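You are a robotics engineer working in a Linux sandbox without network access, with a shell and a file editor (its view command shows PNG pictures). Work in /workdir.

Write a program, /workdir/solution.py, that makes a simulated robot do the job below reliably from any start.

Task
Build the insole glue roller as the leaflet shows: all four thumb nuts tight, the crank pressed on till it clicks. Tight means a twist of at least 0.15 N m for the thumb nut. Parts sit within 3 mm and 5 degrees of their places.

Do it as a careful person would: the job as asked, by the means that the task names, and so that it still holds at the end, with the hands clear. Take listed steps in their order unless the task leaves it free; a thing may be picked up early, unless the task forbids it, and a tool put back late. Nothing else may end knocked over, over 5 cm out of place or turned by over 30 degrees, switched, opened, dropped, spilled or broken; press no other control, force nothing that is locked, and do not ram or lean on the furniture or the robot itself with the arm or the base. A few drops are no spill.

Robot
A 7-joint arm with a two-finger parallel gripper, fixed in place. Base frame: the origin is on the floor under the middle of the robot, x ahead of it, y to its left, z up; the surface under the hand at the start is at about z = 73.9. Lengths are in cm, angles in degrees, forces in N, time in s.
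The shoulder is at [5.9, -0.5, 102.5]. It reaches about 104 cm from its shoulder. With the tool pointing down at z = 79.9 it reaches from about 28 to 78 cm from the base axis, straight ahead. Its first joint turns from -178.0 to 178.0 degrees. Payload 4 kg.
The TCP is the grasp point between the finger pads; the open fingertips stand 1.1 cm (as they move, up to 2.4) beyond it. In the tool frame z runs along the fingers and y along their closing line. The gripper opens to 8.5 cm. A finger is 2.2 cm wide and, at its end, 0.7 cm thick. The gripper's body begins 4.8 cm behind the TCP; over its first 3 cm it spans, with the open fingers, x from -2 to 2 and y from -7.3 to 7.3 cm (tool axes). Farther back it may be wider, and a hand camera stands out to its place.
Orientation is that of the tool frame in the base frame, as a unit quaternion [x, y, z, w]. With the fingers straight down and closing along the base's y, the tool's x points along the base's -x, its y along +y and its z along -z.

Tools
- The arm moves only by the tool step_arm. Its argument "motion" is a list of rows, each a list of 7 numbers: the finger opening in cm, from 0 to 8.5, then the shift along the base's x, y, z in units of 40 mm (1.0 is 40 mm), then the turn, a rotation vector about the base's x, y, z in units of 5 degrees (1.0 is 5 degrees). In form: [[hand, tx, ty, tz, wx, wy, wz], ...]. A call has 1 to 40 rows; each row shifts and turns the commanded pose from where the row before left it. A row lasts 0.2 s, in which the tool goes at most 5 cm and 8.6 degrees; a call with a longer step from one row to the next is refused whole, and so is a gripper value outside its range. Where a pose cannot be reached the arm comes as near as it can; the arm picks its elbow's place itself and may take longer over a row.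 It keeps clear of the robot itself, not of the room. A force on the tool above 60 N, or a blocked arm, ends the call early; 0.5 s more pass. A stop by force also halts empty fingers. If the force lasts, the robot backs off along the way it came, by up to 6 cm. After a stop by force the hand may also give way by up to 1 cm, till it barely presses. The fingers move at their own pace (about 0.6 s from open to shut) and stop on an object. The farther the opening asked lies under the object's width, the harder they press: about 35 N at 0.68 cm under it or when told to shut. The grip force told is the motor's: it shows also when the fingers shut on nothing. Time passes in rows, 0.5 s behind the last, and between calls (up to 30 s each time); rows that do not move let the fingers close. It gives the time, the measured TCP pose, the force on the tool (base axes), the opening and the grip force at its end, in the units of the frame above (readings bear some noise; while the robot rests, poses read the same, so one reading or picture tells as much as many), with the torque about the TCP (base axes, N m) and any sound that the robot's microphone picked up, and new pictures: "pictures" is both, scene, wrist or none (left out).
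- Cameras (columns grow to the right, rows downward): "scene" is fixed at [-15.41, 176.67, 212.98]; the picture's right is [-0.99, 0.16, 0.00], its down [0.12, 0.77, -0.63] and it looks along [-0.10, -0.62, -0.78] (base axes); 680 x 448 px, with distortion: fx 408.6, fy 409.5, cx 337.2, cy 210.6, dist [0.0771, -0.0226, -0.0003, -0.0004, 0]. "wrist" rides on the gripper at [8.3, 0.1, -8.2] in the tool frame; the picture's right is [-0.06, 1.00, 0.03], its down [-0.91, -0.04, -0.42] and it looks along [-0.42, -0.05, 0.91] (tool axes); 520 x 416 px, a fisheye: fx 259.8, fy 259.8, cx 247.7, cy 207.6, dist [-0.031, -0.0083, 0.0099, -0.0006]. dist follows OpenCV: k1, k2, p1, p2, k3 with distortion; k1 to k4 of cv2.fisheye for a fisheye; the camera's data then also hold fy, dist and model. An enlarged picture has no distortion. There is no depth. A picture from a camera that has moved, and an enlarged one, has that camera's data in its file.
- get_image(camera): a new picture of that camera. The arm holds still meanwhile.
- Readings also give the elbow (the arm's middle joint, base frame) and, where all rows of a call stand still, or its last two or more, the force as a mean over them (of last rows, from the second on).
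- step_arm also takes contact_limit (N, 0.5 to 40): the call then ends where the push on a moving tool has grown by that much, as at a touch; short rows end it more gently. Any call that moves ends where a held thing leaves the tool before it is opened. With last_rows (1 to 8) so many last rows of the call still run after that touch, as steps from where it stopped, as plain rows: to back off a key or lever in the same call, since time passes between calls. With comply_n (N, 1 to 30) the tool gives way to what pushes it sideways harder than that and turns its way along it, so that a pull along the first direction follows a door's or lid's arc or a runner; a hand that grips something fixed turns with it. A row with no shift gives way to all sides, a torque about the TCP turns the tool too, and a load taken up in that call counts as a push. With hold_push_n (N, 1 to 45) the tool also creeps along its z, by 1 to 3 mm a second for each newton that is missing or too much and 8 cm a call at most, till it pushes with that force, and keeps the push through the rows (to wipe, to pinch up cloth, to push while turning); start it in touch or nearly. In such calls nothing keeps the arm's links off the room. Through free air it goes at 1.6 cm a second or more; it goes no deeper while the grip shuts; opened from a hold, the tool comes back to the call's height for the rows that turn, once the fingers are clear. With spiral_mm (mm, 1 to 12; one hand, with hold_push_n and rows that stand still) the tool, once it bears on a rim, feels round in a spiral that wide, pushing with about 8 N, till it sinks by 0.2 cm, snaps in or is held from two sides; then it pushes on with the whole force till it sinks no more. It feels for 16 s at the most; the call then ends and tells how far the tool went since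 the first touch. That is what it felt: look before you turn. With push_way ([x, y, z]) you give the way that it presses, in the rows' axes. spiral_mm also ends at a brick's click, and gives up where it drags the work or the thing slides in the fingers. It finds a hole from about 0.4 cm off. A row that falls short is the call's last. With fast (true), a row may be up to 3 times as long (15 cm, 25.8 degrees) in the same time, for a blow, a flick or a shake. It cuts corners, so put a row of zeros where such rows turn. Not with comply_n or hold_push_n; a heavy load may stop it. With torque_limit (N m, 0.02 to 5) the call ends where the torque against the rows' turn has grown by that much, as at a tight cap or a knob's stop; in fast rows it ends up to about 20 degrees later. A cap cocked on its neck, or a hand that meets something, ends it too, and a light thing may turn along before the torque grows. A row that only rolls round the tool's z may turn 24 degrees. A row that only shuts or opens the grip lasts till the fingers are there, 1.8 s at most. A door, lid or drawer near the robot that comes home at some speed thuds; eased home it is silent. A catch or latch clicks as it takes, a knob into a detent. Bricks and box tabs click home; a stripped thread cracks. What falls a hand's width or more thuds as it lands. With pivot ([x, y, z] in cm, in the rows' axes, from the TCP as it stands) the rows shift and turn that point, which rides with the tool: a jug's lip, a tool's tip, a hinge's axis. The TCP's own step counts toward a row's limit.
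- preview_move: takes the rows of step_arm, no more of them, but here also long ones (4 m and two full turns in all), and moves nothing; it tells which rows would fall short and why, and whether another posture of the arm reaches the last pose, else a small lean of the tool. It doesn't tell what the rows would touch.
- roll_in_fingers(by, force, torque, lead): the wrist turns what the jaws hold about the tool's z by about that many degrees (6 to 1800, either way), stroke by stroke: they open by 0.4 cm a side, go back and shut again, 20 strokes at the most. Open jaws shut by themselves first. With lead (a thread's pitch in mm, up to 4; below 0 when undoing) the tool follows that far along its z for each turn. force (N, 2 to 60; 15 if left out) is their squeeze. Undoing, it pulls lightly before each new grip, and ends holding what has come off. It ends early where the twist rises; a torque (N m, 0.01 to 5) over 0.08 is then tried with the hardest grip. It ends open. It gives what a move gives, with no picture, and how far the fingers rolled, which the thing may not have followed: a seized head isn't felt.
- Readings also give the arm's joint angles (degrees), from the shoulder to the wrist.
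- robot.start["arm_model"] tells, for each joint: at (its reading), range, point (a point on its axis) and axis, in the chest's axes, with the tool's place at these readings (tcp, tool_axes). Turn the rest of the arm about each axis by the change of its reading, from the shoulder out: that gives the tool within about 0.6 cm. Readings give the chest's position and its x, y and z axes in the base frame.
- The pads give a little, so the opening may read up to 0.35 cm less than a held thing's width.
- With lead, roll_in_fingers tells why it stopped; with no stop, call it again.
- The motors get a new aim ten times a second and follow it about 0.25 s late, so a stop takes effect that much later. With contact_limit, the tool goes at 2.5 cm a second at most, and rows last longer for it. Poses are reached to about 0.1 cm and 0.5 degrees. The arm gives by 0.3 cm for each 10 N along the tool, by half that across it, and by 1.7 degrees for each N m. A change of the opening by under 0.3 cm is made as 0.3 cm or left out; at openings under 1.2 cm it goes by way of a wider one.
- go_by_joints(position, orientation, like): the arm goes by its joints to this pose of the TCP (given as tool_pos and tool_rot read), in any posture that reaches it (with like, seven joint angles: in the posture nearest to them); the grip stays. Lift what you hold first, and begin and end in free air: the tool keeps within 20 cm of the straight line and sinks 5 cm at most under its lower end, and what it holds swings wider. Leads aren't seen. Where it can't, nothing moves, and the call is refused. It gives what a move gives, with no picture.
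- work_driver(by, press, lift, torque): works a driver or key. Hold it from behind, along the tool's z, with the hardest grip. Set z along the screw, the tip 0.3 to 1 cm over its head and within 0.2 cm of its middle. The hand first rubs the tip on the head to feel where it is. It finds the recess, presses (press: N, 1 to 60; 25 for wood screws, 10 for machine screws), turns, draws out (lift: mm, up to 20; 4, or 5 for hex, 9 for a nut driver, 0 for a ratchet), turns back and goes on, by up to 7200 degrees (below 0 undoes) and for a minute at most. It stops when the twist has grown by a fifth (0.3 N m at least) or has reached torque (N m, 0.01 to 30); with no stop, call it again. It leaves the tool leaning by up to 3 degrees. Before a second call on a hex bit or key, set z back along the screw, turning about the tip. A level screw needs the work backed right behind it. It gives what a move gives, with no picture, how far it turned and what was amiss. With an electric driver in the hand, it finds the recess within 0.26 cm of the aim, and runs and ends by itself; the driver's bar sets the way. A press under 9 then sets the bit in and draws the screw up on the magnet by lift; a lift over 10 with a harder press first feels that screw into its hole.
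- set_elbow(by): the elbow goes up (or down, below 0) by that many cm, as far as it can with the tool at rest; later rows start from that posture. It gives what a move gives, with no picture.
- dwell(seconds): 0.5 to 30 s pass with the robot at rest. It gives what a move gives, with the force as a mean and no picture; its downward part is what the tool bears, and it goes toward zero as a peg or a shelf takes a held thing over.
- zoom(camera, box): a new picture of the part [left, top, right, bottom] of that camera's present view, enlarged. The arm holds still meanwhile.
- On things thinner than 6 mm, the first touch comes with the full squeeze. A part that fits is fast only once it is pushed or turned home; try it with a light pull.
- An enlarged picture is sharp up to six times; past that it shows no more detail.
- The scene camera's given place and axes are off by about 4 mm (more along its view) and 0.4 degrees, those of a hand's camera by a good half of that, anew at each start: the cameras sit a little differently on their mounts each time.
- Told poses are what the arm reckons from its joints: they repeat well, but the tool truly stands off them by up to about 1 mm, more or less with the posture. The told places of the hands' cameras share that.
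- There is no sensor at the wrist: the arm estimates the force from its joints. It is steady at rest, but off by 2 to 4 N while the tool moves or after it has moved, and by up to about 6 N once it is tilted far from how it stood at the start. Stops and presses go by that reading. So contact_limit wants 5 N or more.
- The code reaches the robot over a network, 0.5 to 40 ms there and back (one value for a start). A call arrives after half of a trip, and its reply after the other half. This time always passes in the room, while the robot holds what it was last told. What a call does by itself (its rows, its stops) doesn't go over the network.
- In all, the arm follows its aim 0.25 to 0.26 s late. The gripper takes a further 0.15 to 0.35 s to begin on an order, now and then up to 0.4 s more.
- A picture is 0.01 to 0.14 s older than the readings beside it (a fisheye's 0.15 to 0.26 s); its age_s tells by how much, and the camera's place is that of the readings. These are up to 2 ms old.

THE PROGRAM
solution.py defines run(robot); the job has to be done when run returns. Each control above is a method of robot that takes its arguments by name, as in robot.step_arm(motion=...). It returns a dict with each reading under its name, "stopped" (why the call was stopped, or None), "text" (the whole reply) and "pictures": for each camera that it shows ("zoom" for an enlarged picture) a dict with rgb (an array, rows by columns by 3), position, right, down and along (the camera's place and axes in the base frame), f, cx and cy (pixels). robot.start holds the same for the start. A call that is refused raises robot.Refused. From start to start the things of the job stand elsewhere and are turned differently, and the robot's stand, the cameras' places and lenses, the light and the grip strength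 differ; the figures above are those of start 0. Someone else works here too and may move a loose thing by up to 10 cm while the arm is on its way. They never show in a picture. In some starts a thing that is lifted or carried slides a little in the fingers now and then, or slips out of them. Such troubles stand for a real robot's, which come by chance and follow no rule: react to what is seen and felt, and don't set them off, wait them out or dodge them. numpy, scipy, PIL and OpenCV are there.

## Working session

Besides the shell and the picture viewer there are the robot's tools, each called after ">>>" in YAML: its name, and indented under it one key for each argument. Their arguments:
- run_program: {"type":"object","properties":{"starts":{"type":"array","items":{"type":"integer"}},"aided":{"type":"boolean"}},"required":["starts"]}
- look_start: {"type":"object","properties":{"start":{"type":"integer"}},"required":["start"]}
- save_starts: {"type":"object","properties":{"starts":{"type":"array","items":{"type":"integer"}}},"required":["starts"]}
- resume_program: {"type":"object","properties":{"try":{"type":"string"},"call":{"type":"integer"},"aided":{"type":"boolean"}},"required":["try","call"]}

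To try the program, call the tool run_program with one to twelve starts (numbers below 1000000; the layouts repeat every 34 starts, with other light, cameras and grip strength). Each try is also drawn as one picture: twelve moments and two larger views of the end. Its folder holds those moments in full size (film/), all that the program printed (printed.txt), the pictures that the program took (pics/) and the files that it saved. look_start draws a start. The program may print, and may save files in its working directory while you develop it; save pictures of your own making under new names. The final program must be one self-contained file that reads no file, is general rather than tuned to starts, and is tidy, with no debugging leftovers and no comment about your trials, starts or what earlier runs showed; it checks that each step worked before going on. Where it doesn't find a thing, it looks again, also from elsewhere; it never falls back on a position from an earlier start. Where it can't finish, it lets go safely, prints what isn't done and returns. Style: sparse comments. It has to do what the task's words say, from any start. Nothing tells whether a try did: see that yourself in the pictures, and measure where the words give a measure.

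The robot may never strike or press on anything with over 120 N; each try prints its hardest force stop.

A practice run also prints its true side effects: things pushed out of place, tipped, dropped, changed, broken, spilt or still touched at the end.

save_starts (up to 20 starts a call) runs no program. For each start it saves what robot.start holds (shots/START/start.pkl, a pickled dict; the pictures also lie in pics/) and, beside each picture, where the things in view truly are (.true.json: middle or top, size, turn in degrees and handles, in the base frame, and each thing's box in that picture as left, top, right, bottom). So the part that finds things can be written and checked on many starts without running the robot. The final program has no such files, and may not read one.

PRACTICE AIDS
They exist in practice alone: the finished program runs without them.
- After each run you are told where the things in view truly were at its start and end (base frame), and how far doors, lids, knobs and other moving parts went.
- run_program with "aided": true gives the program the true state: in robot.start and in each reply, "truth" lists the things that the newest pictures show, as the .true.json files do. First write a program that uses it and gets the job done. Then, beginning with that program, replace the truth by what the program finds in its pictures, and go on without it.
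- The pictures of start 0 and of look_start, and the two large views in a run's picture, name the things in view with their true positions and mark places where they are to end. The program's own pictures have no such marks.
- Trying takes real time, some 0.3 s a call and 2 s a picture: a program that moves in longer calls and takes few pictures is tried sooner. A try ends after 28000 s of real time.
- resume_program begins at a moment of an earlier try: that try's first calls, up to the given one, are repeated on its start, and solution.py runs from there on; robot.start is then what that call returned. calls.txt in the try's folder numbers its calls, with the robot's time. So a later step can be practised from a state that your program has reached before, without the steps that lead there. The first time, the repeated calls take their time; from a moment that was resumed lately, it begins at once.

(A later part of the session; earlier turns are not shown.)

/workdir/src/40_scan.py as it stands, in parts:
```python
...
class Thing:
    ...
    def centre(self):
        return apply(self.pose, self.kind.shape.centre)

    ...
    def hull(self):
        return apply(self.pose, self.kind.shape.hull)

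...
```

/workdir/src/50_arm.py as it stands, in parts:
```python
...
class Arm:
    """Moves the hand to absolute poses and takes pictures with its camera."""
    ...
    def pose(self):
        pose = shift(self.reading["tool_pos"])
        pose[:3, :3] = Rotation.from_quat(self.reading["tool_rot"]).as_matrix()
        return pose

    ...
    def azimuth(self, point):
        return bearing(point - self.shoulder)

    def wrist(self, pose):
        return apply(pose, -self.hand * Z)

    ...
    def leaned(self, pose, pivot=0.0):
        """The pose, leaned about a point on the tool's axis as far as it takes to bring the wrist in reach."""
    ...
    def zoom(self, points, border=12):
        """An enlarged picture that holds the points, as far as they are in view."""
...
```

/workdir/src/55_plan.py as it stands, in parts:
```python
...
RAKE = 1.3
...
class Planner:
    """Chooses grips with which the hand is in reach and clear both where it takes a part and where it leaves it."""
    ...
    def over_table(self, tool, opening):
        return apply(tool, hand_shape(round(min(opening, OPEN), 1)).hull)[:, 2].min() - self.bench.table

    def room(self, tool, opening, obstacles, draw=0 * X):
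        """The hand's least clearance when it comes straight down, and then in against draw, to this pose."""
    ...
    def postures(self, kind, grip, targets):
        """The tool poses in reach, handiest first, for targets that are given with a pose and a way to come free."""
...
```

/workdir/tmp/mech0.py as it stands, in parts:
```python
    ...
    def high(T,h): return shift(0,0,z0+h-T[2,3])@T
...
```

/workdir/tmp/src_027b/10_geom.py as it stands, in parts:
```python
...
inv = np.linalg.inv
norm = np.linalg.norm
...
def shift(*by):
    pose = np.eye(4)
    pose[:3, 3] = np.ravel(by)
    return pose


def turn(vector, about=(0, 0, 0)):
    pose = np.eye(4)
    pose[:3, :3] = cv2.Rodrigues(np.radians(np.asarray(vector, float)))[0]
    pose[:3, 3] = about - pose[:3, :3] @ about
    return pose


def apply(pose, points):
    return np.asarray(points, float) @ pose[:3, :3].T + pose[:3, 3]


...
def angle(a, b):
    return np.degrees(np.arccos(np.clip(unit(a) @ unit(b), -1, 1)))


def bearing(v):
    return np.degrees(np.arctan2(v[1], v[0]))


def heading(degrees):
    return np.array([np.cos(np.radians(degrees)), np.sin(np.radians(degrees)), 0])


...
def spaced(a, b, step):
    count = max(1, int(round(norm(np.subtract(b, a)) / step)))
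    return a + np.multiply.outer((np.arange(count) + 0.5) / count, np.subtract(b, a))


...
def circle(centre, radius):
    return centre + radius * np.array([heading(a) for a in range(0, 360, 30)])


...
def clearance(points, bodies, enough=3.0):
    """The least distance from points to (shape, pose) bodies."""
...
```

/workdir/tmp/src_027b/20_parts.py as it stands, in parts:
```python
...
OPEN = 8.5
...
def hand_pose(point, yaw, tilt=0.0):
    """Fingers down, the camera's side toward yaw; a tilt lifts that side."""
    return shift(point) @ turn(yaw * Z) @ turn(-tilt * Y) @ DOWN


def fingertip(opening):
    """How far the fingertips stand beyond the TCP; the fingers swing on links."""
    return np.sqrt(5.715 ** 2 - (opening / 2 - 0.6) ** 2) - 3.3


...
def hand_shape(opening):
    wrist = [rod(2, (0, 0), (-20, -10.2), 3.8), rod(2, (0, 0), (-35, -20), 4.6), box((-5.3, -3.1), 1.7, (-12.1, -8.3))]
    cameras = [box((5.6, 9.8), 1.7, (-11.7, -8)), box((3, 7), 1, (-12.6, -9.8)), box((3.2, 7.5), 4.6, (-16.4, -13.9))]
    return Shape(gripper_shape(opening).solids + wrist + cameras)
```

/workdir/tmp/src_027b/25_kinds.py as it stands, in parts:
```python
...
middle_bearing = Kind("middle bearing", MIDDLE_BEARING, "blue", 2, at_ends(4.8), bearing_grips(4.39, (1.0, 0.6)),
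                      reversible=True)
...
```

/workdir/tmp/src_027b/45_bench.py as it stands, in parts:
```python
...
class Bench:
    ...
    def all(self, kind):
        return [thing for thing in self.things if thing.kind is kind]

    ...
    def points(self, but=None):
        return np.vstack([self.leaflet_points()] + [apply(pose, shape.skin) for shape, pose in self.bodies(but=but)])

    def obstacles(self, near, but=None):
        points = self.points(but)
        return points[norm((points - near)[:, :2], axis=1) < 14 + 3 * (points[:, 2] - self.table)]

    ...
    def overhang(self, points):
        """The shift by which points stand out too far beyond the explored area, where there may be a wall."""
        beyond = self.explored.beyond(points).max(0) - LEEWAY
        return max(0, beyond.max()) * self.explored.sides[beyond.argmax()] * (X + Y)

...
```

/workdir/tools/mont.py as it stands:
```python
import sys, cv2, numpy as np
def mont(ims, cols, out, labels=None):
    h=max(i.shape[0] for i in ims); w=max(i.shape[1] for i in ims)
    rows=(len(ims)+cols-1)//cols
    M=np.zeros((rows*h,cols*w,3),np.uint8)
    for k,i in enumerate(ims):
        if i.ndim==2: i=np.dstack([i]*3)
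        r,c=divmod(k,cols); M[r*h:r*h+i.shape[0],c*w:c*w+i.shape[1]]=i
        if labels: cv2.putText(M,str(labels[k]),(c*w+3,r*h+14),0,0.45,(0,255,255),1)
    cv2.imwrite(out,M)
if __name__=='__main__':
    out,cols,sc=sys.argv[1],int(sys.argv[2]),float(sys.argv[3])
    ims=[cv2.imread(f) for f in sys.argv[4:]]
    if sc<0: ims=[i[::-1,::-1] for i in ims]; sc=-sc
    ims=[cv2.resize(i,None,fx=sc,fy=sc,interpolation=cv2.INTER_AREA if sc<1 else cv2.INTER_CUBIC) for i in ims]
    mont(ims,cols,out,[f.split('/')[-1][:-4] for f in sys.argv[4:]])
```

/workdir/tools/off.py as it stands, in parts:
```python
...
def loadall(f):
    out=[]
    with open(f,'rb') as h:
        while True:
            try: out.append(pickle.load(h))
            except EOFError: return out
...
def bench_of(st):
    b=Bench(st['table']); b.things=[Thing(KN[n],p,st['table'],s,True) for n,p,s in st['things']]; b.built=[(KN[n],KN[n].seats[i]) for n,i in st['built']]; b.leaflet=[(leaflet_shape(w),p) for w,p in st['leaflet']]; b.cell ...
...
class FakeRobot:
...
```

View /workdir/tmp/a.png

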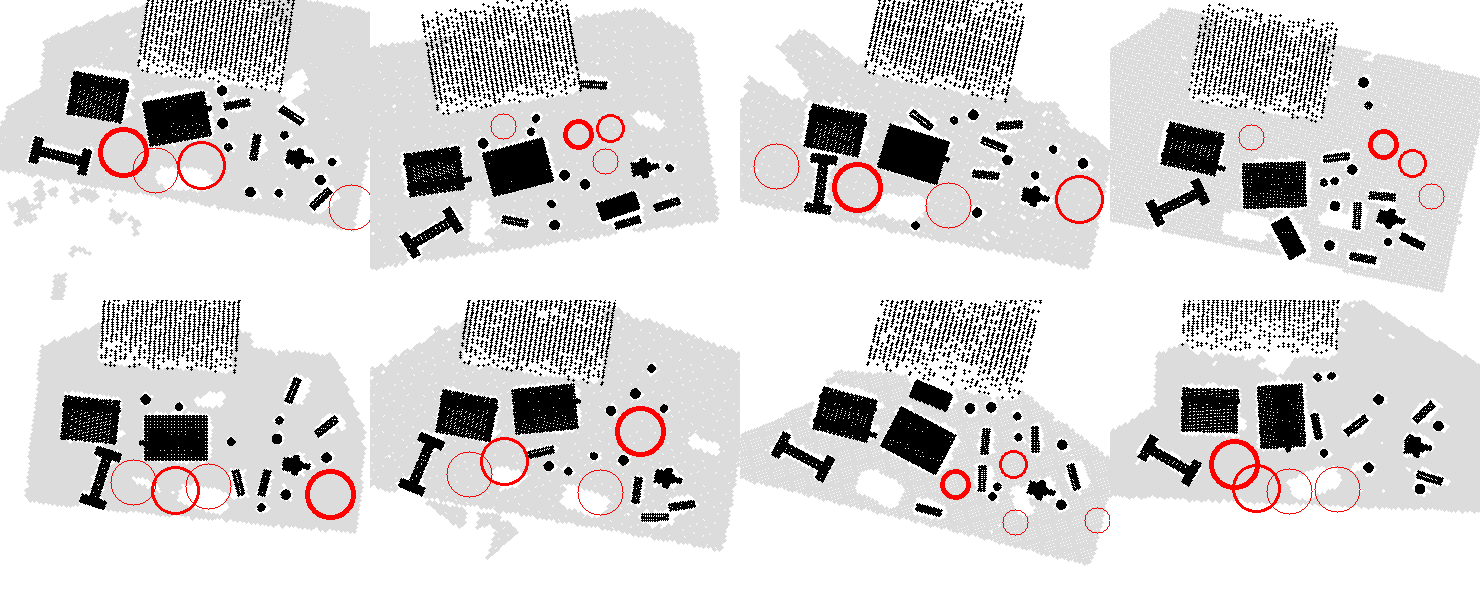

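```bash
cd /workdir && cat tools/off.py; cat tools/devwrap.py; cat runs/028_start5006/pics/267*.json; cat > tools/q.py <<'E'
import sys,glob,cv2,numpy as np
r,a,b,s=sys.argv[1],*map(int,sys.argv[2:5])
fs=[f for f in sorted(glob.glob(f'/workdir/runs/{r}/pics/*.png')) if a<=int(f.split('/')[-1].split('_')[0])<=b]
cols=1500//s; out=np.full((-(-len(fs)//cols)*s,cols*s,3),255,np.uint8)
for i,f in enumerate(fs):
    im=cv2.imread(f); k=s/max(im.shape[:2]); im=cv2.resize(im,None,fx=k,fy=k,interpolation=cv2.INTER_AREA)[:s,:s].copy()
    cv2.putText(im,f.split('/')[-1][:3],(3,16),0,0.55,(0,255,255),2)
    out[i//cols*s:i//cols*s+im.shape[0],i%cols*s:i%cols*s+im.shape[1]]=im
cv2.imwrite('/workdir/tmp/a.png',out)
E
python tools/q.py 028_start5006 145 301 166
```

```text
import sys,glob,pickle,time; sys.path.insert(0,'/workdir/tools')
from mont import mont
for _f in sorted(glob.glob('/workdir/src/*.py')): exec(compile(open(_f).read(),_f,'exec'))
np.set_printoptions(precision=2,suppress=True,linewidth=200)
def data(s): return pickle.load(open(sorted(glob.glob(f'/workdir/runs/00[89]_start{s}/data.pkl'))[0],'rb'))
STARTS=[2,9,33,20,32,30,14,23,19,4,8,28,16,29]
def mk(d,k): return Picture(k['rgb'],k['pose'],k['f'],k['centre'],k['fisheye'],[(gripper_shape(round(k['opening'],1)),k['pose']@inv(d['mount']))])
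def draw(p,items,im=None,col=(0,255,255)):
    im=p.rgb[:,:,::-1].copy() if im is None else im
    for s,T in items:
        for u in p.project(p.edges_of(s,T)[0]): cv2.circle(im,tuple(np.rint(u*16).astype(int)),16,col,-1,cv2.LINE_AA,4)
    return im
def wide(d,k,f=300,n=520):
    p=mk(d,k); r,c=np.indices((n,n)); ray=np.dstack([(c-n/2)/f,(r-n/2)/f,np.ones((n,n))])
    m=p.project(apply(p.pose,ray)).astype(np.float32)
    return Picture(cv2.remap(p.rgb,m,None,cv2.INTER_CUBIC),p.pose,f,(n/2,n/2),None,p.blockers)
def loadall(f):
    out=[]
    with open(f,'rb') as h:
        while True:
            try: out.append(pickle.load(h))
            except EOFError: return out
def runpics(r):
    fs=sorted((f for f in glob.glob(f'/workdir/runs/{r}/pics/*zoom.png') if '/000_' not in f),key=lambda f:int(f.split('/')[-1].split('_')[0]))
    return {m[0]:(lambda f=f,m=m:Picture(cv2.imread(f)[:,:,::-1].copy(),m[1],m[2],m[3],None,[(gripper_shape(round(m[4],1)),m[5])])) for f,m in list(zip(fs[::-1],loadall(f'/workdir/runs/{r}/pics.pkl')[::-1]))[::-1]}
KN={k.name:k for k in KINDS+(stand,)}
def bench_of(st):
    b=Bench(st['table']); b.things=[Thing(KN[n],p,st['table'],s,True) for n,p,s in st['things']]; b.built=[(KN[n],KN[n].seats[i]) for n,i in st['built']]; b.leaflet=[(leaflet_shape(w),p) for w,p in st['leaflet']]; b.cells=st['cells'].astype(float); b.explored.add(st.get('explored',np.vstack([circle(0*Z,30),b.ground]+[circle(t.centre,7) for t in b.things]))); b.occupied.add(st.get('occupied',np.vstack([circle(t.centre,1) for t in b.things]))); return b
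def log(*a): pass
def d6(a,b): return np.r_[(inv(a)@b)[:3,3],turn_between(np.eye(4),inv(a)@b)]
class FakeRobot:
    def __init__(self,s): self.start=pickle.load(open(f'/workdir/shots/{s}/start.pkl','rb'))
# ---- dev only: logging of calls, pictures and state
import pickle as _pk, time as _tm, os as _os
np.set_printoptions(precision=2,suppress=True,linewidth=200)
cv2.setNumThreads(1)
_LOG=open('log.txt','a',buffering=1); _N=[0]; _PICS={}
def log(*a): print(f'[{_N[0]}]',*[round(float(x),2) if isinstance(x,(float,np.floating)) else x for x in a],file=_LOG)
def d6(a,b): return np.r_[(inv(a)@b)[:3,3],turn_between(np.eye(4),inv(a)@b)]
_call=Arm.call
def _c(self,control,**k):
    r=_call(self,control,**k); _N[0]+=1
    if control=='zoom':
        p=self.picture(r['pictures']['zoom']); _pk.dump((_N[0],p.pose,p.f,p.centre,self.opening,p.blockers[0][1]),open('pics.pkl','ab'))
    extra=[l for l in r['text'].split('\n') if l.split(':')[0] not in ('time_s','tool_pos','tool_rot','force','torque','opening','gripper_force','joint angles','elbow','chest position','chest axes',"joints allow a turn about the tool's z of")]
    if control!='zoom': print(_N[0],control,len(k.get('motion',())),{a:b for a,b in k.items() if a!='motion'},r.get('time_s'),r.get('tool_pos'),r.get('force'),r.get('torque'),r.get('opening'),r.get('gripper_force'),r.get('joint angles'),' | '.join(extra)[:400],file=open('trace.txt','a'))
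    return r
Arm.call=_c
def snap(s,name='state'):
    b=s.bench
    _pk.dump(dict(n=_N[0],table=b.table,things=[(t.kind.name,t.pose,t.score) for t in b.things],built=[(k.name,[i for i,x in enumerate(k.seats) if x is seat][0]) for k,seat in b.built],leaflet=[(2*sh.high[0],p) for sh,p in b.leaflet],cells=b.cells.astype(np.int16),occupied=b.occupied.corners,origin=s.origin,explored=b.explored.corners,mount=s.arm.mount,told=s.arm.told_mount,lens={k:v for k,v in s.arm.lens.items() if k!='rgb'},shoulder=s.arm.shoulder,links=(s.arm.upper,s.arm.fore,s.arm.hand),aim=s.arm.aim,armgrip=s.arm.grip,load=s.load and s.load.name,grip=s.grip and tuple(s.grip),seen=s.seen,reading={k:v for k,v in s.arm.reading.items() if k not in('pictures','truth')}),open(name+'.pkl','ab'))
_id=Bench.identify
def _i(self,picture,near,fallen):
    t=_tm.time(); old=list(self.things); _id(self,picture,near,fallen); log('  identify',near[:2],[(x.kind.name,round(float(x.score),2)) for x in self.things if x not in old],'dropped' if any(x not in self.things for x in old) else '',_tm.time()-t)
Bench.identify=_i
def restore(s,f,n=None):
    sts=[]
    with open(f,'rb') as h:
        with suppress(EOFError):
            while True: sts.append(_pk.load(h))
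    st=[x for x in sts if n is None or x['n']==n][-1]; KN={k.name:k for k in KINDS+(stand,)}; b=s.bench; _N[0]=st['n']
    b.table=st['table']; b.things=[Thing(KN[n],p,st["table"],c,True) for n,p,c in st['things']]; b.built=[(KN[n],KN[n].seats[i]) for n,i in st['built']]; b.leaflet=[(leaflet_shape(w),p) for w,p in st['leaflet']]; b.cells=st['cells'].astype(float); b.explored.add(st.get('explored',np.vstack([circle(0*Z,30),b.ground]+[circle(t.centre,7) for t in b.things]))); b.occupied.add(st.get('occupied',np.vstack([circle(t.centre,1) for t in b.things])))
    a=s.arm; a.mount=st['mount']; a.aim=st['aim']; a.grip=st['armgrip']; s.load=KN.get(st['load']); s.grip=st['grip'] and Grip(*st['grip']); a.reading=st['reading']; s.seen=st.get('seen'); s.origin=st.get('origin')
class Resumed:
    def __init__(self,robot,run): self._r=robot; self.start=_pk.load(open(f'/workdir/runs/{run}/start.pkl','rb')); keep_start(self)
    def __getattr__(self,k): return getattr(self._r,k)
def keep_start(robot): _pk.dump(dict(robot.start),open('start.pkl','wb'))
_bi=Builder.build_in
def _b(self,kind):
    snap(self); log('SNAP',self.arm.reading['time_s']); _bi(self,kind)
Builder.build_in=_b
_run=run
def resume(robot,r,n):
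    s=Builder(Resumed(robot,r)); restore(s,f'/workdir/runs/{r}/state.pkl',n); return s
def tr(a,name):
    r=a.robot.get_image(camera='wrist'); _N[0]+=1
    return [(t['centre'],t.get('yaw'),t['tilt']) for t in r['truth'] if name in t['name']]
def run(robot): keep_start(robot); _run(robot)
{"position": [46.24, -40.72, 102.01], "right": [-0.3884, -0.9212, 0.0247], "down": [-0.8379, 0.3642, 0.4066], "along": [-0.3836, 0.1372, -0.9133], "f": 867.0, "cx": 282.4, "cy": 328.6, "age_s": 0.177}
```

View /workdir/tmp/a.png

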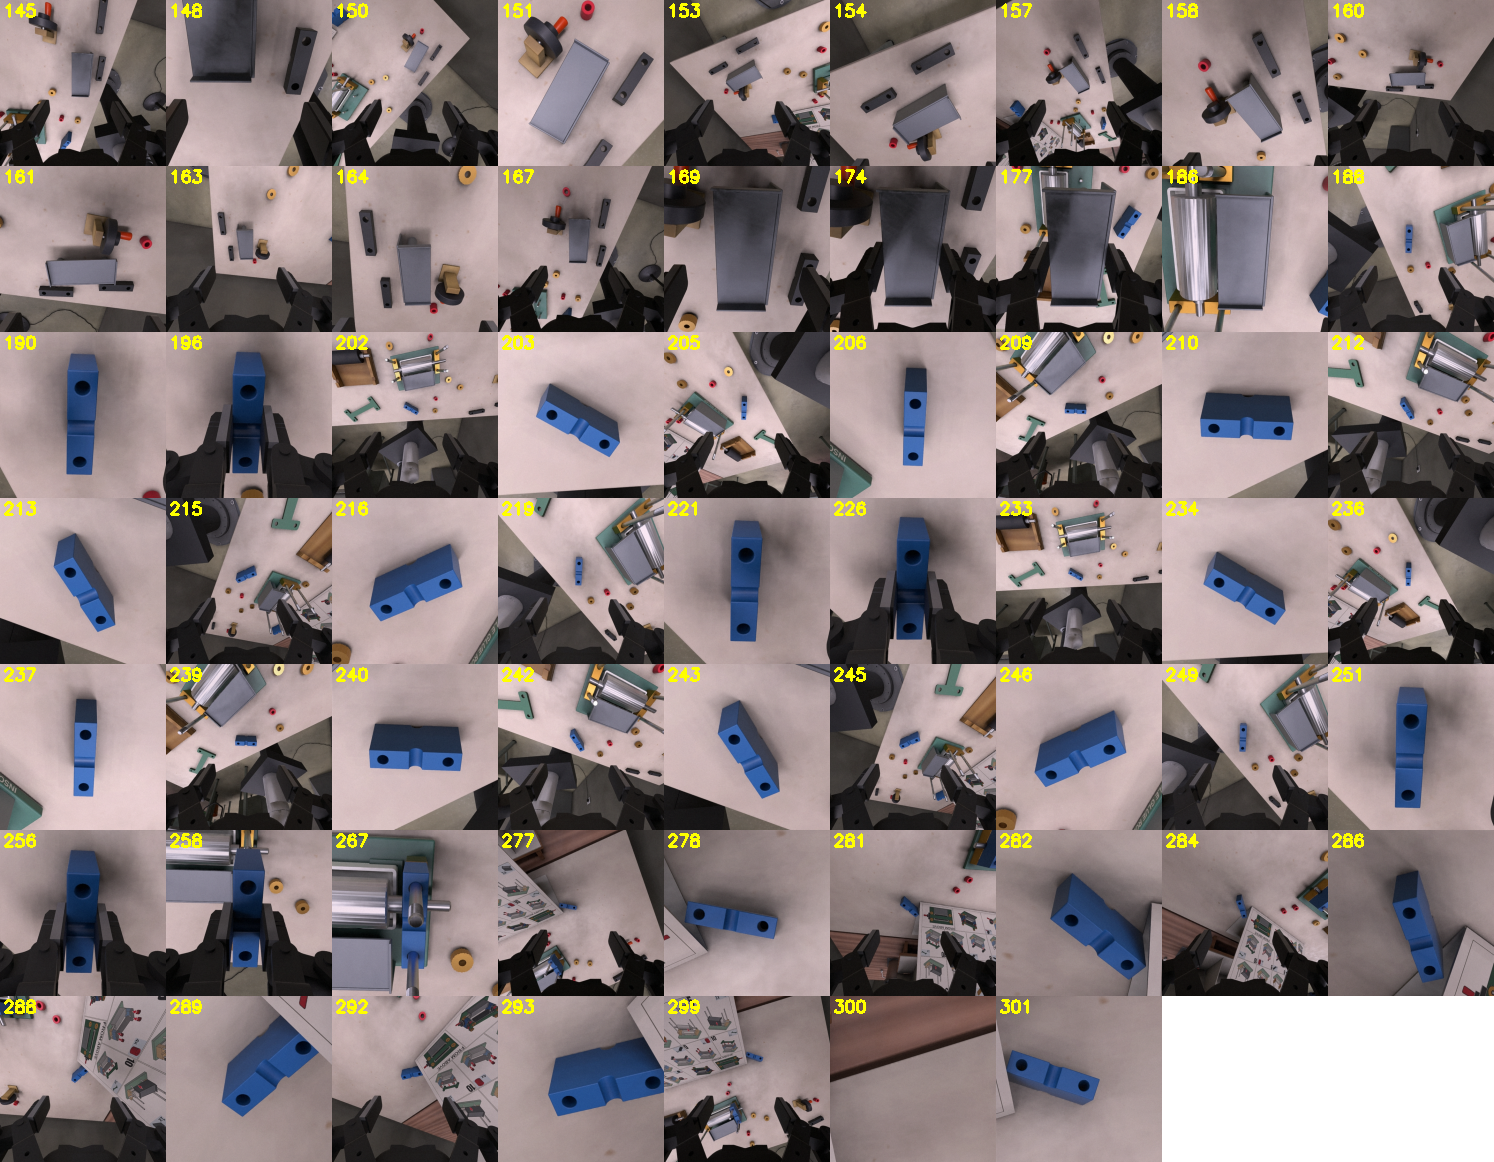

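```bash
cd /workdir && python -c "print([(s,s%34) for s in (5006,2116,8,42,2556,2628,1247)])"; for d in runs/02[2-7]_start*; do s=${d##*start}; [ $((s%34)) = 8 ] && echo $d; done; grep -n -E 'middle|SHOVE|TROUBLE' runs/027_start2116/log.txt | cut -c1-200 | head -20; grep -n -E 'middle bearing (direct|RELAY)|SHOVE|TROUBLE' runs/026_start2116/log.txt runs/024_start654/log.txt | cut -c1-200 | head; cat tmp/t9.py
```

```text
[(5006, 8), (2116, 8), (8, 8), (42, 8), (2556, 6), (2628, 10), (1247, 23)]
runs/024_start654
runs/026_start2116
runs/027_start2116
3:[25]   identify [ 45.9  -66.71] [('middle bearing', 0.93)]  0.57
5:[27]   identify [ 28.43 -17.95] [('middle bearing', 0.98)]  3.42
31:[84] TROUBLE stopped in row 5: the held thing left the tool; the commanded pose is now the measured one
35:[111] TROUBLE the bottom bearing is not in the fingers
46:[159] TROUBLE stopped in row 12: the held thing left the tool; the commanded pose is now the measured one
51:[188] TROUBLE stopped in row 7: the held thing left the tool; the commanded pose is now the measured one
59:[233] TROUBLE stopped in row 22: the held thing left the tool; the commanded pose is now the measured one
79:[318] TROUBLE stopped in row 8: the held thing left the tool; the commanded pose is now the measured one
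104:[386] middle bearing direct cost 0.0 0.58 0.78 w 1.78 tilt 0.0 0.0 drop 0
110:[405] SHOVE [ 45.7  -64.8   75.85]
111:[416]   identify [ 47.01 -62.42] [('middle bearing', 0.99)]  0.47
112:[429]   examined middle bearing [ 47.53 -61.6   75.85] 4 [ 46.08 -61.13  77.45] 90.0 0.0
113:[429] middle bearing RELAY cost 0.27 3.33 0.5 w 1.78 tilt 8.0 8.0 drop 0
116:[446] middle bearing direct cost 0.0 2.17 0.8 w 1.78 tilt 0.0 0.0 drop 0
167:[602] TROUBLE stopped in row 8: the held thing left the tool; the commanded pose is now the measured one
runs/026_start2116/log.txt:25:[66] TROUBLE the bottom bearing is not in the fingers
runs/026_start2116/log.txt:37:[115] TROUBLE stopped in row 11: the held thing left the tool; the commanded pose is now the measured one
runs/026_start2116/log.txt:67:[273] TROUBLE stopped in row 14: the held thing left the tool; the commanded pose is now the measured one
runs/024_start654/log.txt:29:[104] TROUBLE injected drop
runs/024_start654/log.txt:49:[173] TROUBLE injected drop
runs/024_start654/log.txt:61:[222] TROUBLE injected drop
runs/024_start654/log.txt:85:[319] middle bearing direct cost 0.0 0.56 0.76 w 1.78 tilt 0.0 0.0 drop 0
runs/024_start654/log.txt:91:[338] middle bearing RELAY cost 4.1 10.98 0.58 w 7.58 tilt 15.0 15.0 drop 0
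runs/024_start654/log.txt:94:[354] middle bearing direct cost 0.0 0.42 0.78 w 1.78 tilt 0.0 0.0 drop 0
runs/024_start654/log.txt:188:[652] TROUBLE injected drop
import sys; part=int(sys.argv[1]); sys.argv[1]='x'
exec(open('/workdir/tmp/t_mc.py').read())
for f in sorted(glob.glob('/workdir/runs/02[234]_*/state.pkl'))[part::2]:
    s=int(f.split('start')[1].split('/')[0])
    if s==730: continue
    b=bench_of(loadall(f)[0]); pl=Planner(Arm(FakeRobot(s%34)),b); out=[]; nsp=[len(pl.free_spots(k,b.base.centre)) for k in (trough,bottom_bearing,feed_plate)]
    for kind in ORDER:
        while b.open_seats(kind):
            if not b.all(kind): out.append('no '+kind.name); b.built.append((kind,b.open_seats(kind)[0])); continue
            for i in range(4):
                p=pl.next_move(b.all(kind)) or pl.make_room(b.all(kind)[0])
                if not p: break
                if any(p.place.target is x for x in kind.seats): break
                out.append('r:'+kind.name[:6]); p.pick.target.pose=p.place.target
            if not p or i==3: out.append('FAIL '+kind.name); b.things.remove(b.all(kind)[0]); b.built.append((kind,b.open_seats(kind)[0])); continue
            if p.cost>7: out.append('%s %.1f'%(kind.name[:6],p.cost))
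            b.things.remove(p.pick.target); b.built.append((kind,p.place.target))
    print(s,''.join(map(str,nsp)),*out,end=' | ',flush=True)
```

```bash
cd /workdir && cat > tmp/t30.py <<'E'
exec(open('/workdir/tools/off.py').read())
ims=[]
for r,n in ('027_start2116',400),('024_start654',330):
    st=min(loadall(f'/workdir/runs/{r}/state.pkl'),key=lambda s:abs(s['n']-n)); b=bench_of(st); arm=Arm(FakeRobot(8)); arm.shoulder=st['shoulder']; pl=Planner(arm,b)
    t=b.all(middle_bearing)[0]; print(r,st['n'],t.centre,bearing(t.pose[:3,1]),arm.azimuth(t.centre),norm((t.centre-arm.shoulder)[:2]),b.table, [(2*s.high[0],p[:3,3],bearing(p[:3,0])) for s,p in b.leaflet])
    sh,lp=b.leaflet[0]; print('in leaflet frame',apply(inv(lp@turn(30*X)),t.hull).min(0),apply(inv(lp@turn(30*X)),t.hull).max(0))
    obs=b.obstacles(t.centre,t); rows=[]
    for g in middle_bearing.grips:
        for c,tool,_ in pl.postures(middle_bearing,g,[(t,t.pose,3*Z)]):
            hand=hand_shape(round(min(g.width+.6,OPEN),1))
            tall = obs[obs[:, 2] > arm.wrist(tool)[2] - 8]; fore = spaced(arm.wrist(tool), arm.shoulder, 5)[:6]
            rows.append((g.width,g.cost,angle(tool[:3,2],-Z),bearing(tool[:3,0]),pl.over_table(tool,g.width+.6),norm(b.overhang(apply(tool,hand.hull))),norm(tall[:,None]-fore,axis=2).min() if len(tall) else 99,clearance(obs,[(hand,tool)]),pl.room(tool,g.width+.6,obs)))
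    rows=np.array(rows); print(len(rows)); print(rows[np.argsort(-rows[:,7])][:14])
    im=np.full((700,700,3),255,np.uint8); f=lambda p:np.rint((p[:,:2]-t.centre[:2])*(8,-8)+350).astype(int)
    for u in f(b.ground): cv2.circle(im,tuple(u),2,(210,210,210),-1)
    for u in f(b.points()): cv2.circle(im,tuple(u),1,(0,0,0),-1)
    cv2.polylines(im,[f(b.explored.corners)],True,(0,0,255)); ims.append(im)
cv2.imwrite('/workdir/tmp/a.png',np.hstack(ims))
E
python tmp/t30.py
```

```text
027_start2116 405 [ 45.7  -64.8   75.85] -134.68507440565634 -58.51443759207292 76.01658578715404 73.65658333394428 [(np.float64(43.0), array([ 58.65, -41.3 ,  73.4 ]), np.float64(-120.8118473707671))]
in leaflet frame [22.92 -0.85  0.26] [30.71  2.69  4.65]
360
[[  7.58   7.6   60.   -44.69   0.48   0.    13.57   0.01  -0.1 ]
 [  7.58   7.6   60.   135.31  -2.43   0.    13.57   0.01  -1.  ]
 [  7.58   7.6   60.   135.31  -2.43   0.    13.57   0.01  -1.  ]
 [  7.58   7.6   60.   -44.69   0.48   0.    13.57   0.01  -0.1 ]
 [  7.58   5.6   60.   -44.69   0.48   0.    13.57   0.01  -0.1 ]
 [  7.58   5.6   60.   135.31  -2.43   0.    13.57   0.01  -1.  ]
 [  7.58   5.6   60.   135.31  -2.43   0.    13.57   0.01  -1.  ]
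 [  7.58   5.6   60.   -44.69   0.48   0.    13.57   0.01  -0.1 ]
 [  7.58   4.9   60.   -44.69   0.33   0.    13.47   0.01  -0.17]
 [  7.58   6.9   60.   135.31  -2.58   0.    13.47   0.01  -1.  ]
 [  7.58   4.9   60.   135.31  -2.58   0.    13.47   0.01  -1.  ]
 [  7.58   6.9   60.   135.31  -2.58   0.    13.47   0.01  -1.  ]
 [  7.58   6.9   60.   -44.69   0.33   0.    13.47   0.01  -0.17]
 [  7.58   4.9   60.   135.31  -2.58   0.    13.47   0.01  -1.  ]]
024_start654 338 [ 45.53 -64.74  75.91] -134.9375437746941 -58.59002597361465 75.87015229370739 73.71658333394429 [(np.float64(41.0), array([ 57.13, -41.24,  73.71]), np.float64(-117.7590630181291))]
in leaflet frame [22.32 -1.29  0.  ] [30.09  2.65  4.39]
360
[[  7.58   9.1   15.   135.06   2.1    0.    23.84  -0.07  -0.07]
 [  7.58   9.1   15.   135.06   2.1    0.    23.84  -0.07  -0.07]
 [  7.58   9.1   15.   -44.94   2.1    0.    23.84  -0.07  -0.07]
 [  7.58   9.1   15.   -44.94   2.1    0.    23.84  -0.07  -0.07]
 [  7.58   4.1   15.   135.06   2.1    0.    23.84  -0.07  -0.07]
 [  7.58   4.1   15.   -44.94   2.1    0.    23.84  -0.07  -0.07]
 [  7.58   4.1   15.   -44.94   2.1    0.    23.84  -0.07  -0.07]
 [  7.58   4.1   15.   135.06   2.1    0.    23.84  -0.07  -0.07]
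 [  7.58   4.    60.   135.06  -1.5    0.    13.46  -0.09  -1.  ]
 [  7.58   4.    60.   -44.94   1.41   0.    13.46  -0.09  -0.09]
 [  7.58   4.    60.   -44.94   1.41   0.    13.46  -0.09  -0.09]
 [  7.58   4.    60.   135.06  -1.5    0.    13.46  -0.09  -1.  ]
 [  7.58   6.    60.   -44.94   1.41   0.    13.46  -0.09  -0.09]
 [  7.58   6.    60.   135.06  -1.5    0.    13.46  -0.09  -1.  ]]
```

View /workdir/tmp/a.png

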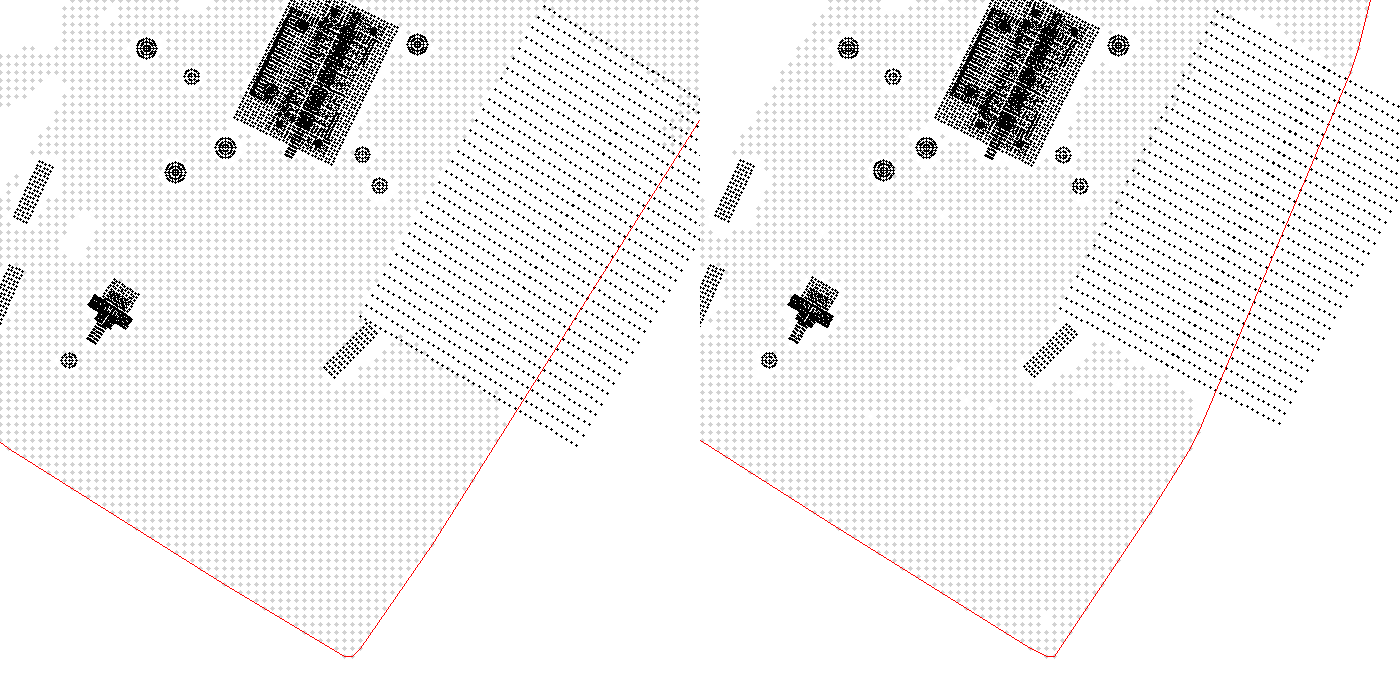

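```bash
cd /workdir && cat tmp/t_mc.py; cat tmp/t25.py | head -30
```

```text
exec(open('/workdir/tools/off.py').read())
from scipy.spatial import ConvexHull
def stable(kind):
    pts=rng.uniform(kind.shape.low,kind.shape.high,(20000,3)); com=pts[kind.shape.contains(pts)].mean(0); d=unit(rng.normal(size=3)-Z*.7)
    h=lambda d:((kind.shape.hull-com)@d.T).max(0)
    for s in np.geomspace(.12,.002,150):
        c=np.vstack([d,unit(d+rng.normal(size=(30,3))*s/2)]); d=c[h(c).argmin()]
    return kind.lying(unit(np.cross(d,-Z))*angle(d,-Z))
def chain(pl,th):
    ch=[]
    for i in range(9):
        p=pl.next_move([th]) or pl.make_room(th)
        if not p:
            s=pl.shove(th); ch.append('shove' if s else 'NONE')
            if not s: break
            way=unit(s[1][:3,3]-s[0][:3,3]); oth=pl.bench.points(th)
            for k in range(24):
                if clearance(oth,[(th.kind.shape,shift(.2*way)@th.pose)])>0: th.pose=shift(.2*way)@th.pose
            continue
        d=any(p.place.target is s for s in th.kind.seats)
        ch.append(f"{'D' if d else 'r' if p.pick.target is th else 'aside'}{angle(p.pick.tool[:3,2],-Z):.0f}/{angle(p.place.tool[:3,2],-Z):.0f}w{p.grip.width}")
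        if d: break
        p.pick.target.pose=p.place.target; pl.failed.append(p.place.tool)
    return ch
RUNS=sorted(glob.glob('/workdir/runs/02[23]_*/state.pkl'))
def case(seed):
    global rng; rng=np.random.default_rng(seed)
    f=RUNS[rng.integers(len(RUNS))]; s=int(f.split('start')[1].split('/')[0]); st=loadall(f); st=st[rng.integers(len(st))]; b=bench_of(st)
    kind=next(k for k in ORDER if b.open_seats(k))
    if not b.all(kind): return
    th=b.all(kind)[rng.integers(len(b.all(kind)))]; b.things.remove(th); rest=stable(kind); P=b.points()
    for i in range(400):
        p=th.centre+(b.base.centre-th.centre)*rng.random()**2+rng.normal(size=3)*5; p[2]=b.table; pose=shift(p)@turn(rng.uniform(0,360)*Z)@rest
        if 1.2>clearance(P,[(kind.shape,pose)])>0.05 and clearance(apply(pose,kind.shape.skin),b.bodies())>0.05 and norm(b.ground-p,axis=1).min()<3: break
    else: return
    nb=min(b.things,key=lambda t:clearance(apply(pose,kind.shape.skin),t.bodies,50)); g=clearance(apply(pose,kind.shape.skin),nb.bodies,50)
    th.pose=pose; b.things.append(th); return Planner(Arm(FakeRobot(s%34)),b),th,(nb.kind.name if g<1.5 else 'leaflet',round(float(g),1))
if sys.argv[1]=='480':
    for st in loadall('/workdir/runs/023_start480/state.pkl')[-1:]:
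        b=bench_of(st); th=b.all(bottom_bearing)[0]; th.pose=shift(33.12,-26.42,b.table)@turn(-22*Z)@bottom_bearing.rests[1]; print(chain(Planner(Arm(FakeRobot(4)),b),th))
    b=bench_of(loadall('/workdir/runs/023_start400/state.pkl')[-1]); p=Planner(Arm(FakeRobot(26)),b).to_seat(b.all(crank)); print(p and (p.grip.cost,p.pick.cost,p.place.cost,p.grip.width))
elif sys.argv[1].isdigit():
  T0=time.time()
  for seed in range(int(sys.argv[1]),10**6):
    if time.time()-T0>520: break
    c=case(seed)
    if not c: continue
    t=time.time(); pl,th,nb=c; pose=th.pose; ch=chain(pl,th)
    print(len(ch),seed,th.kind.name,np.round(pose[2,:3],1),'r',round(norm(pose[:2,3]-(6,0))),*nb,*ch,round(time.time()-t),flush=True)
import sys; seeds=[int(x) for x in sys.argv[1:]]; sys.argv[1]='x'
exec(open('/workdir/tmp/t_mc.py').read().replace("1.2>clearance","12>clearance").replace("rng.random()**2+rng.normal(size=3)*5","rng.random()**2+rng.normal(size=3)*6"))
for s in seeds:
    if s>100: pl,th,nb=case(s)
    else:
        b=bench_of(loadall('/workdir/runs/026_start2116/exam.pkl')[-2]); pl=Planner(Arm(FakeRobot(8)),b); k=bottom_bearing; b.things=[t for t in b.things if t.kind is not k]
        th=Thing(k,shift(39,-51,b.table)@turn(45*s*Z)@k.rests[1],b.table,1,True); b.things.append(th)
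    print(s,*chain(pl,th),flush=True)
```

```bash
cd /workdir && python - <<'E'
import cv2,glob,numpy as np
ims=[]
for s in [5000,5001,5002,5003,5004,5005,5007,5008,5009,5010,5011]:
    im=cv2.imread(f'runs/028_start{s}/film.png')
    f=sorted(glob.glob(f'runs/028_start{s}/pics/*zoom.png'))[-1]
    z=cv2.imread(f); z=cv2.resize(z,(370,370),interpolation=cv2.INTER_AREA); cv2.putText(z,str(s),(4,20),0,.7,(0,255,255),2); ims.append(z)
ims.append(255+0*ims[0])
cv2.imwrite('tmp/a.png',np.vstack([np.hstack(ims[i:i+4]) for i in (0,4,8)]))
E
```

```text
(no output)
```

View /workdir/tmp/a.png

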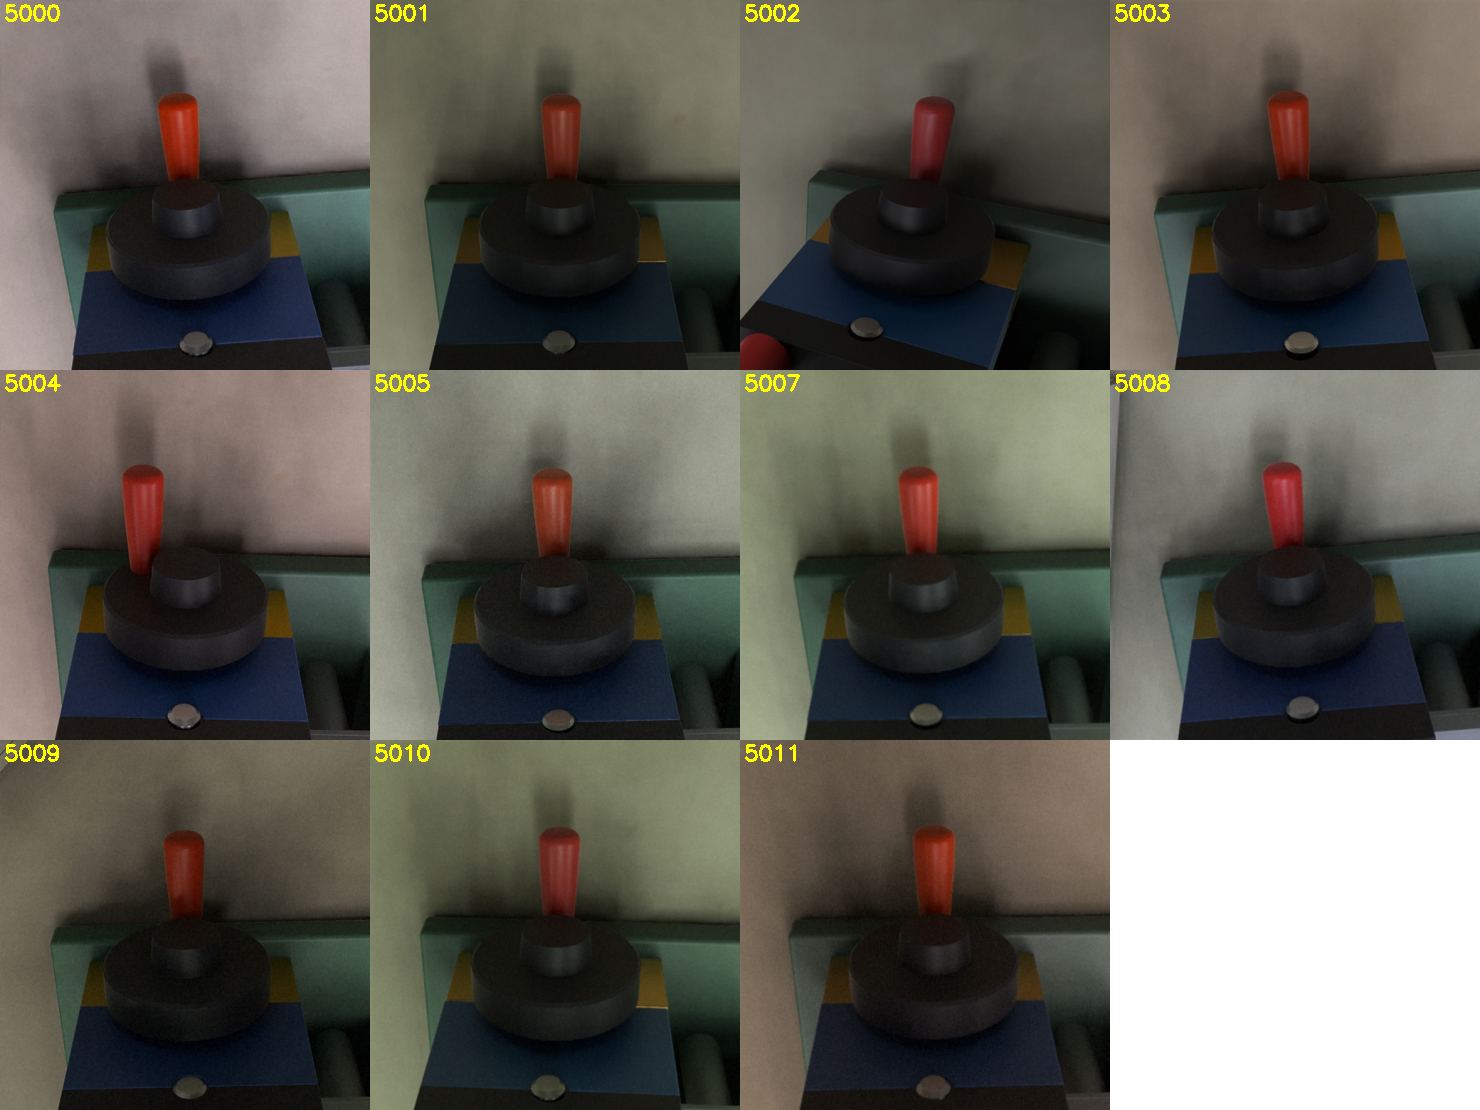

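```bash
cd /workdir && cat > tmp/t31.py <<'E'
exec(open('/workdir/tools/off.py').read())
for r,n,moved in ('027_start2116',400,0),('024_start654',330,0),('027_start2116',400,1):
    st=min(loadall(f'/workdir/runs/{r}/state.pkl'),key=lambda s:abs(s['n']-n)); bench=b=bench_of(st); arm=Arm(FakeRobot(8)); arm.shoulder=st['shoulder']; self=pl=Planner(arm,b)
    thing=b.all(middle_bearing)[0]
    if moved: thing.pose=shift(48.7,-61.2,b.table)@turn((-67+180)*Z)
    reach=fingertip(RAKE)
    others, everything = bench.obstacles(thing.centre, thing), bench.obstacles(thing.centre)
    inward = (self.arm.shoulder - thing.centre) * (X + Y); print(r,bearing(inward))
    for course in range(0,360,15):
      out=[]
      for yaw, tilt in itertools.product(range(0, 360, 90), (0, -25, 25)):
        way = heading(course)
        tip = thing.centre + way * (((thing.hull - thing.centre) @ way).min() - 2.2)
        tip[2] = max(thing.hull[:, 2].min(), bench.table)
        start = self.arm.leaned(hand_pose(tip + 1.5 * Z, course + yaw, tilt) @ shift(-reach * Z), reach)
        start = shift((tip[2] - bench.table + 0.4 - self.over_table(start, RAKE)) * Z) @ start
        out.append([self.room(shift(on * way) @ start, RAKE, others if on else everything) for on in (0, 3, 6)])
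      out=np.array(out); print(course,out[out.min(1).argmax()],'ground %.1f'%norm((bench.ground - thing.centre - 9 * way)[:, :2], axis=1).min(),'free %.1f'%clearance(others, [(thing.kind.shape, shift(5 * way) @ thing.pose)]),end=' | ')
    print()
E
python tmp/t31.py
```

```text
027_start2116 121.48556240792709
0 [1.38 1.5  1.5 ] ground 0.4 free -0.8 | 15 [1.19 1.5  1.5 ] ground 1.6 free -0.9 | 30 [1.24 1.5  1.5 ] ground 3.1 free -0.8 | 45 [1.04 1.5  1.5 ] ground 3.9 free -0.9 | 60 [1.1 1.5 1.5] ground 1.6 free -0.7 | 75 [0.98 1.5  1.5 ] ground 0.1 free -0.6 | 90 [0.23 1.5  1.06] ground 0.4 free -0.3 | 105 [-0.11  0.39  0.76] ground 0.4 free 0.7 | 120 [-0.51  1.5   1.5 ] ground 0.2 free 1.4 | 135 [-0.5  1.5  1.5] ground 0.6 free 1.9 | 150 [-0.36  1.49  1.5 ] ground 0.3 free 2.2 | 165 [-0.36  1.09  1.5 ] ground 0.5 free 2.9 | 180 [-0.65  1.16  1.5 ] ground 0.4 free 3.0 | 195 [-0.71  0.56  1.5 ] ground 0.1 free 3.0 | 210 [-0.45  0.31  1.5 ] ground 0.3 free 3.0 | 225 [-0.41 -0.32  1.1 ] ground 0.4 free 3.0 | 240 [-0.27 -0.27  0.44] ground 0.4 free 3.0 | 255 [ 0.01 -0.03  0.83] ground 0.6 free 3.0 | 270 [0.89 0.92 1.5 ] ground 0.4 free 3.0 | 285 [0.73 1.5  1.5 ] ground 0.5 free 3.0 | 300 [0.01 1.5  0.87] ground 0.4 free 2.9 | 315 [0.21 1.5  1.5 ] ground 0.2 free 1.7 | 330 [1.5  1.5  0.74] ground 0.6 free 0.4 | 345 [1.5 1.5 1.5] ground 0.4 free -0.3 | 
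024_start654 121.40997402638536
0 [1.37 1.5  1.5 ] ground 0.6 free -0.6 | 15 [1.19 1.5  1.5 ] ground 2.6 free -0.6 | 30 [1.24 1.5  1.5 ] ground 4.0 free -0.5 | 45 [1.04 1.5  1.5 ] ground 4.4 free -0.8 | 60 [1.1 1.5 1.5] ground 2.2 free -0.8 | 75 [0.98 1.5  1.5 ] ground 0.1 free -0.9 | 90 [0.23 1.5  1.5 ] ground 0.5 free -0.1 | 105 [-0.1   0.44  0.39] ground 0.2 free 0.2 | 120 [-0.06 -0.06  0.85] ground 0.1 free 1.2 | 135 [-0.31  1.5   1.5 ] ground 0.4 free 1.6 | 150 [-0.35  1.5   1.5 ] ground 0.4 free 2.4 | 165 [-0.29  0.95  1.5 ] ground 0.4 free 3.0 | 180 [-0.32  1.5   1.5 ] ground 0.5 free 3.0 | 195 [-0.51  1.41  1.5 ] ground 0.2 free 3.0 | 210 [-0.36  1.03  1.5 ] ground 0.4 free 3.0 | 225 [-0.31  0.04  1.5 ] ground 0.2 free 3.0 | 240 [-0.26  0.09  1.5 ] ground 0.5 free 3.0 | 255 [-0.08  0.27  1.31] ground 0.5 free 3.0 | 270 [0.93 1.35 1.5 ] ground 0.5 free 3.0 | 285 [0.72 1.5  1.5 ] ground 0.5 free 3.0 | 300 [0.01 1.5  1.5 ] ground 0.5 free 3.0 | 315 [1.19 1.5  0.37] ground 0.1 free 2.8 | 330 [1.5  1.5  1.09] ground 0.4 free 1.5 | 345 [1.5 1.5 1.5] ground 0.2 free 0.3 | 
027_start2116 124.89517526779272
0 [ 1.19  0.91 -0.34] ground 4.6 free -0.8 | 15 [ 1.22  1.03 -0.24] ground 6.2 free -0.8 | 30 [ 1.21  1.19 -0.23] ground 7.0 free -0.8 | 45 [-0.14  0.46 -0.27] ground 5.0 free -0.9 | 60 [-0.16  0.1  -0.15] ground 2.6 free -0.7 | 75 [-0.23 -0.3  -0.32] ground 0.5 free -0.6 | 90 [-0.33 -0.29 -0.26] ground 0.4 free -0.6 | 105 [-0.39 -0.21 -0.16] ground 0.6 free -0.4 | 120 [-0.43 -0.27 -0.27] ground 0.5 free 0.1 | 135 [-0.65 -0.22 -0.28] ground 0.4 free 0.3 | 150 [-0.68 -0.51 -0.34] ground 0.3 free 0.3 | 165 [-0.87 -0.36 -0.41] ground 0.1 free -0.0 | 180 [-1.35 -0.48 -0.37] ground 0.4 free -0.3 | 195 [-1.58 -1.08 -0.57] ground 0.5 free -0.2 | 210 [-0.93 -0.61 -0.26] ground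 0.3 free 0.5 | 225 [-0.35 -0.28 -0.35] ground 0.6 free 1.0 | 240 [-0.16 -0.19 -0.19] ground 0.8 free 1.1 | 255 [-0.24 -0.27 -0.13] ground 0.4 free 1.0 | 270 [-0.03 -0.3  -0.32] ground 0.4 free 0.4 | 285 [-0.34 -0.32 -0.05] ground 0.1 free -0.0 | 300 [-0.29 -0.33 -0.18] ground 0.2 free -0.6 | 315 [-0.2  -0.24 -0.22] ground 0.4 free -0.8 | 330 [ 1.5   0.2  -0.24] ground 0.6 free -0.7 | 345 [ 1.21  0.85 -0.16] ground 2.8 free -0.7 | 
```

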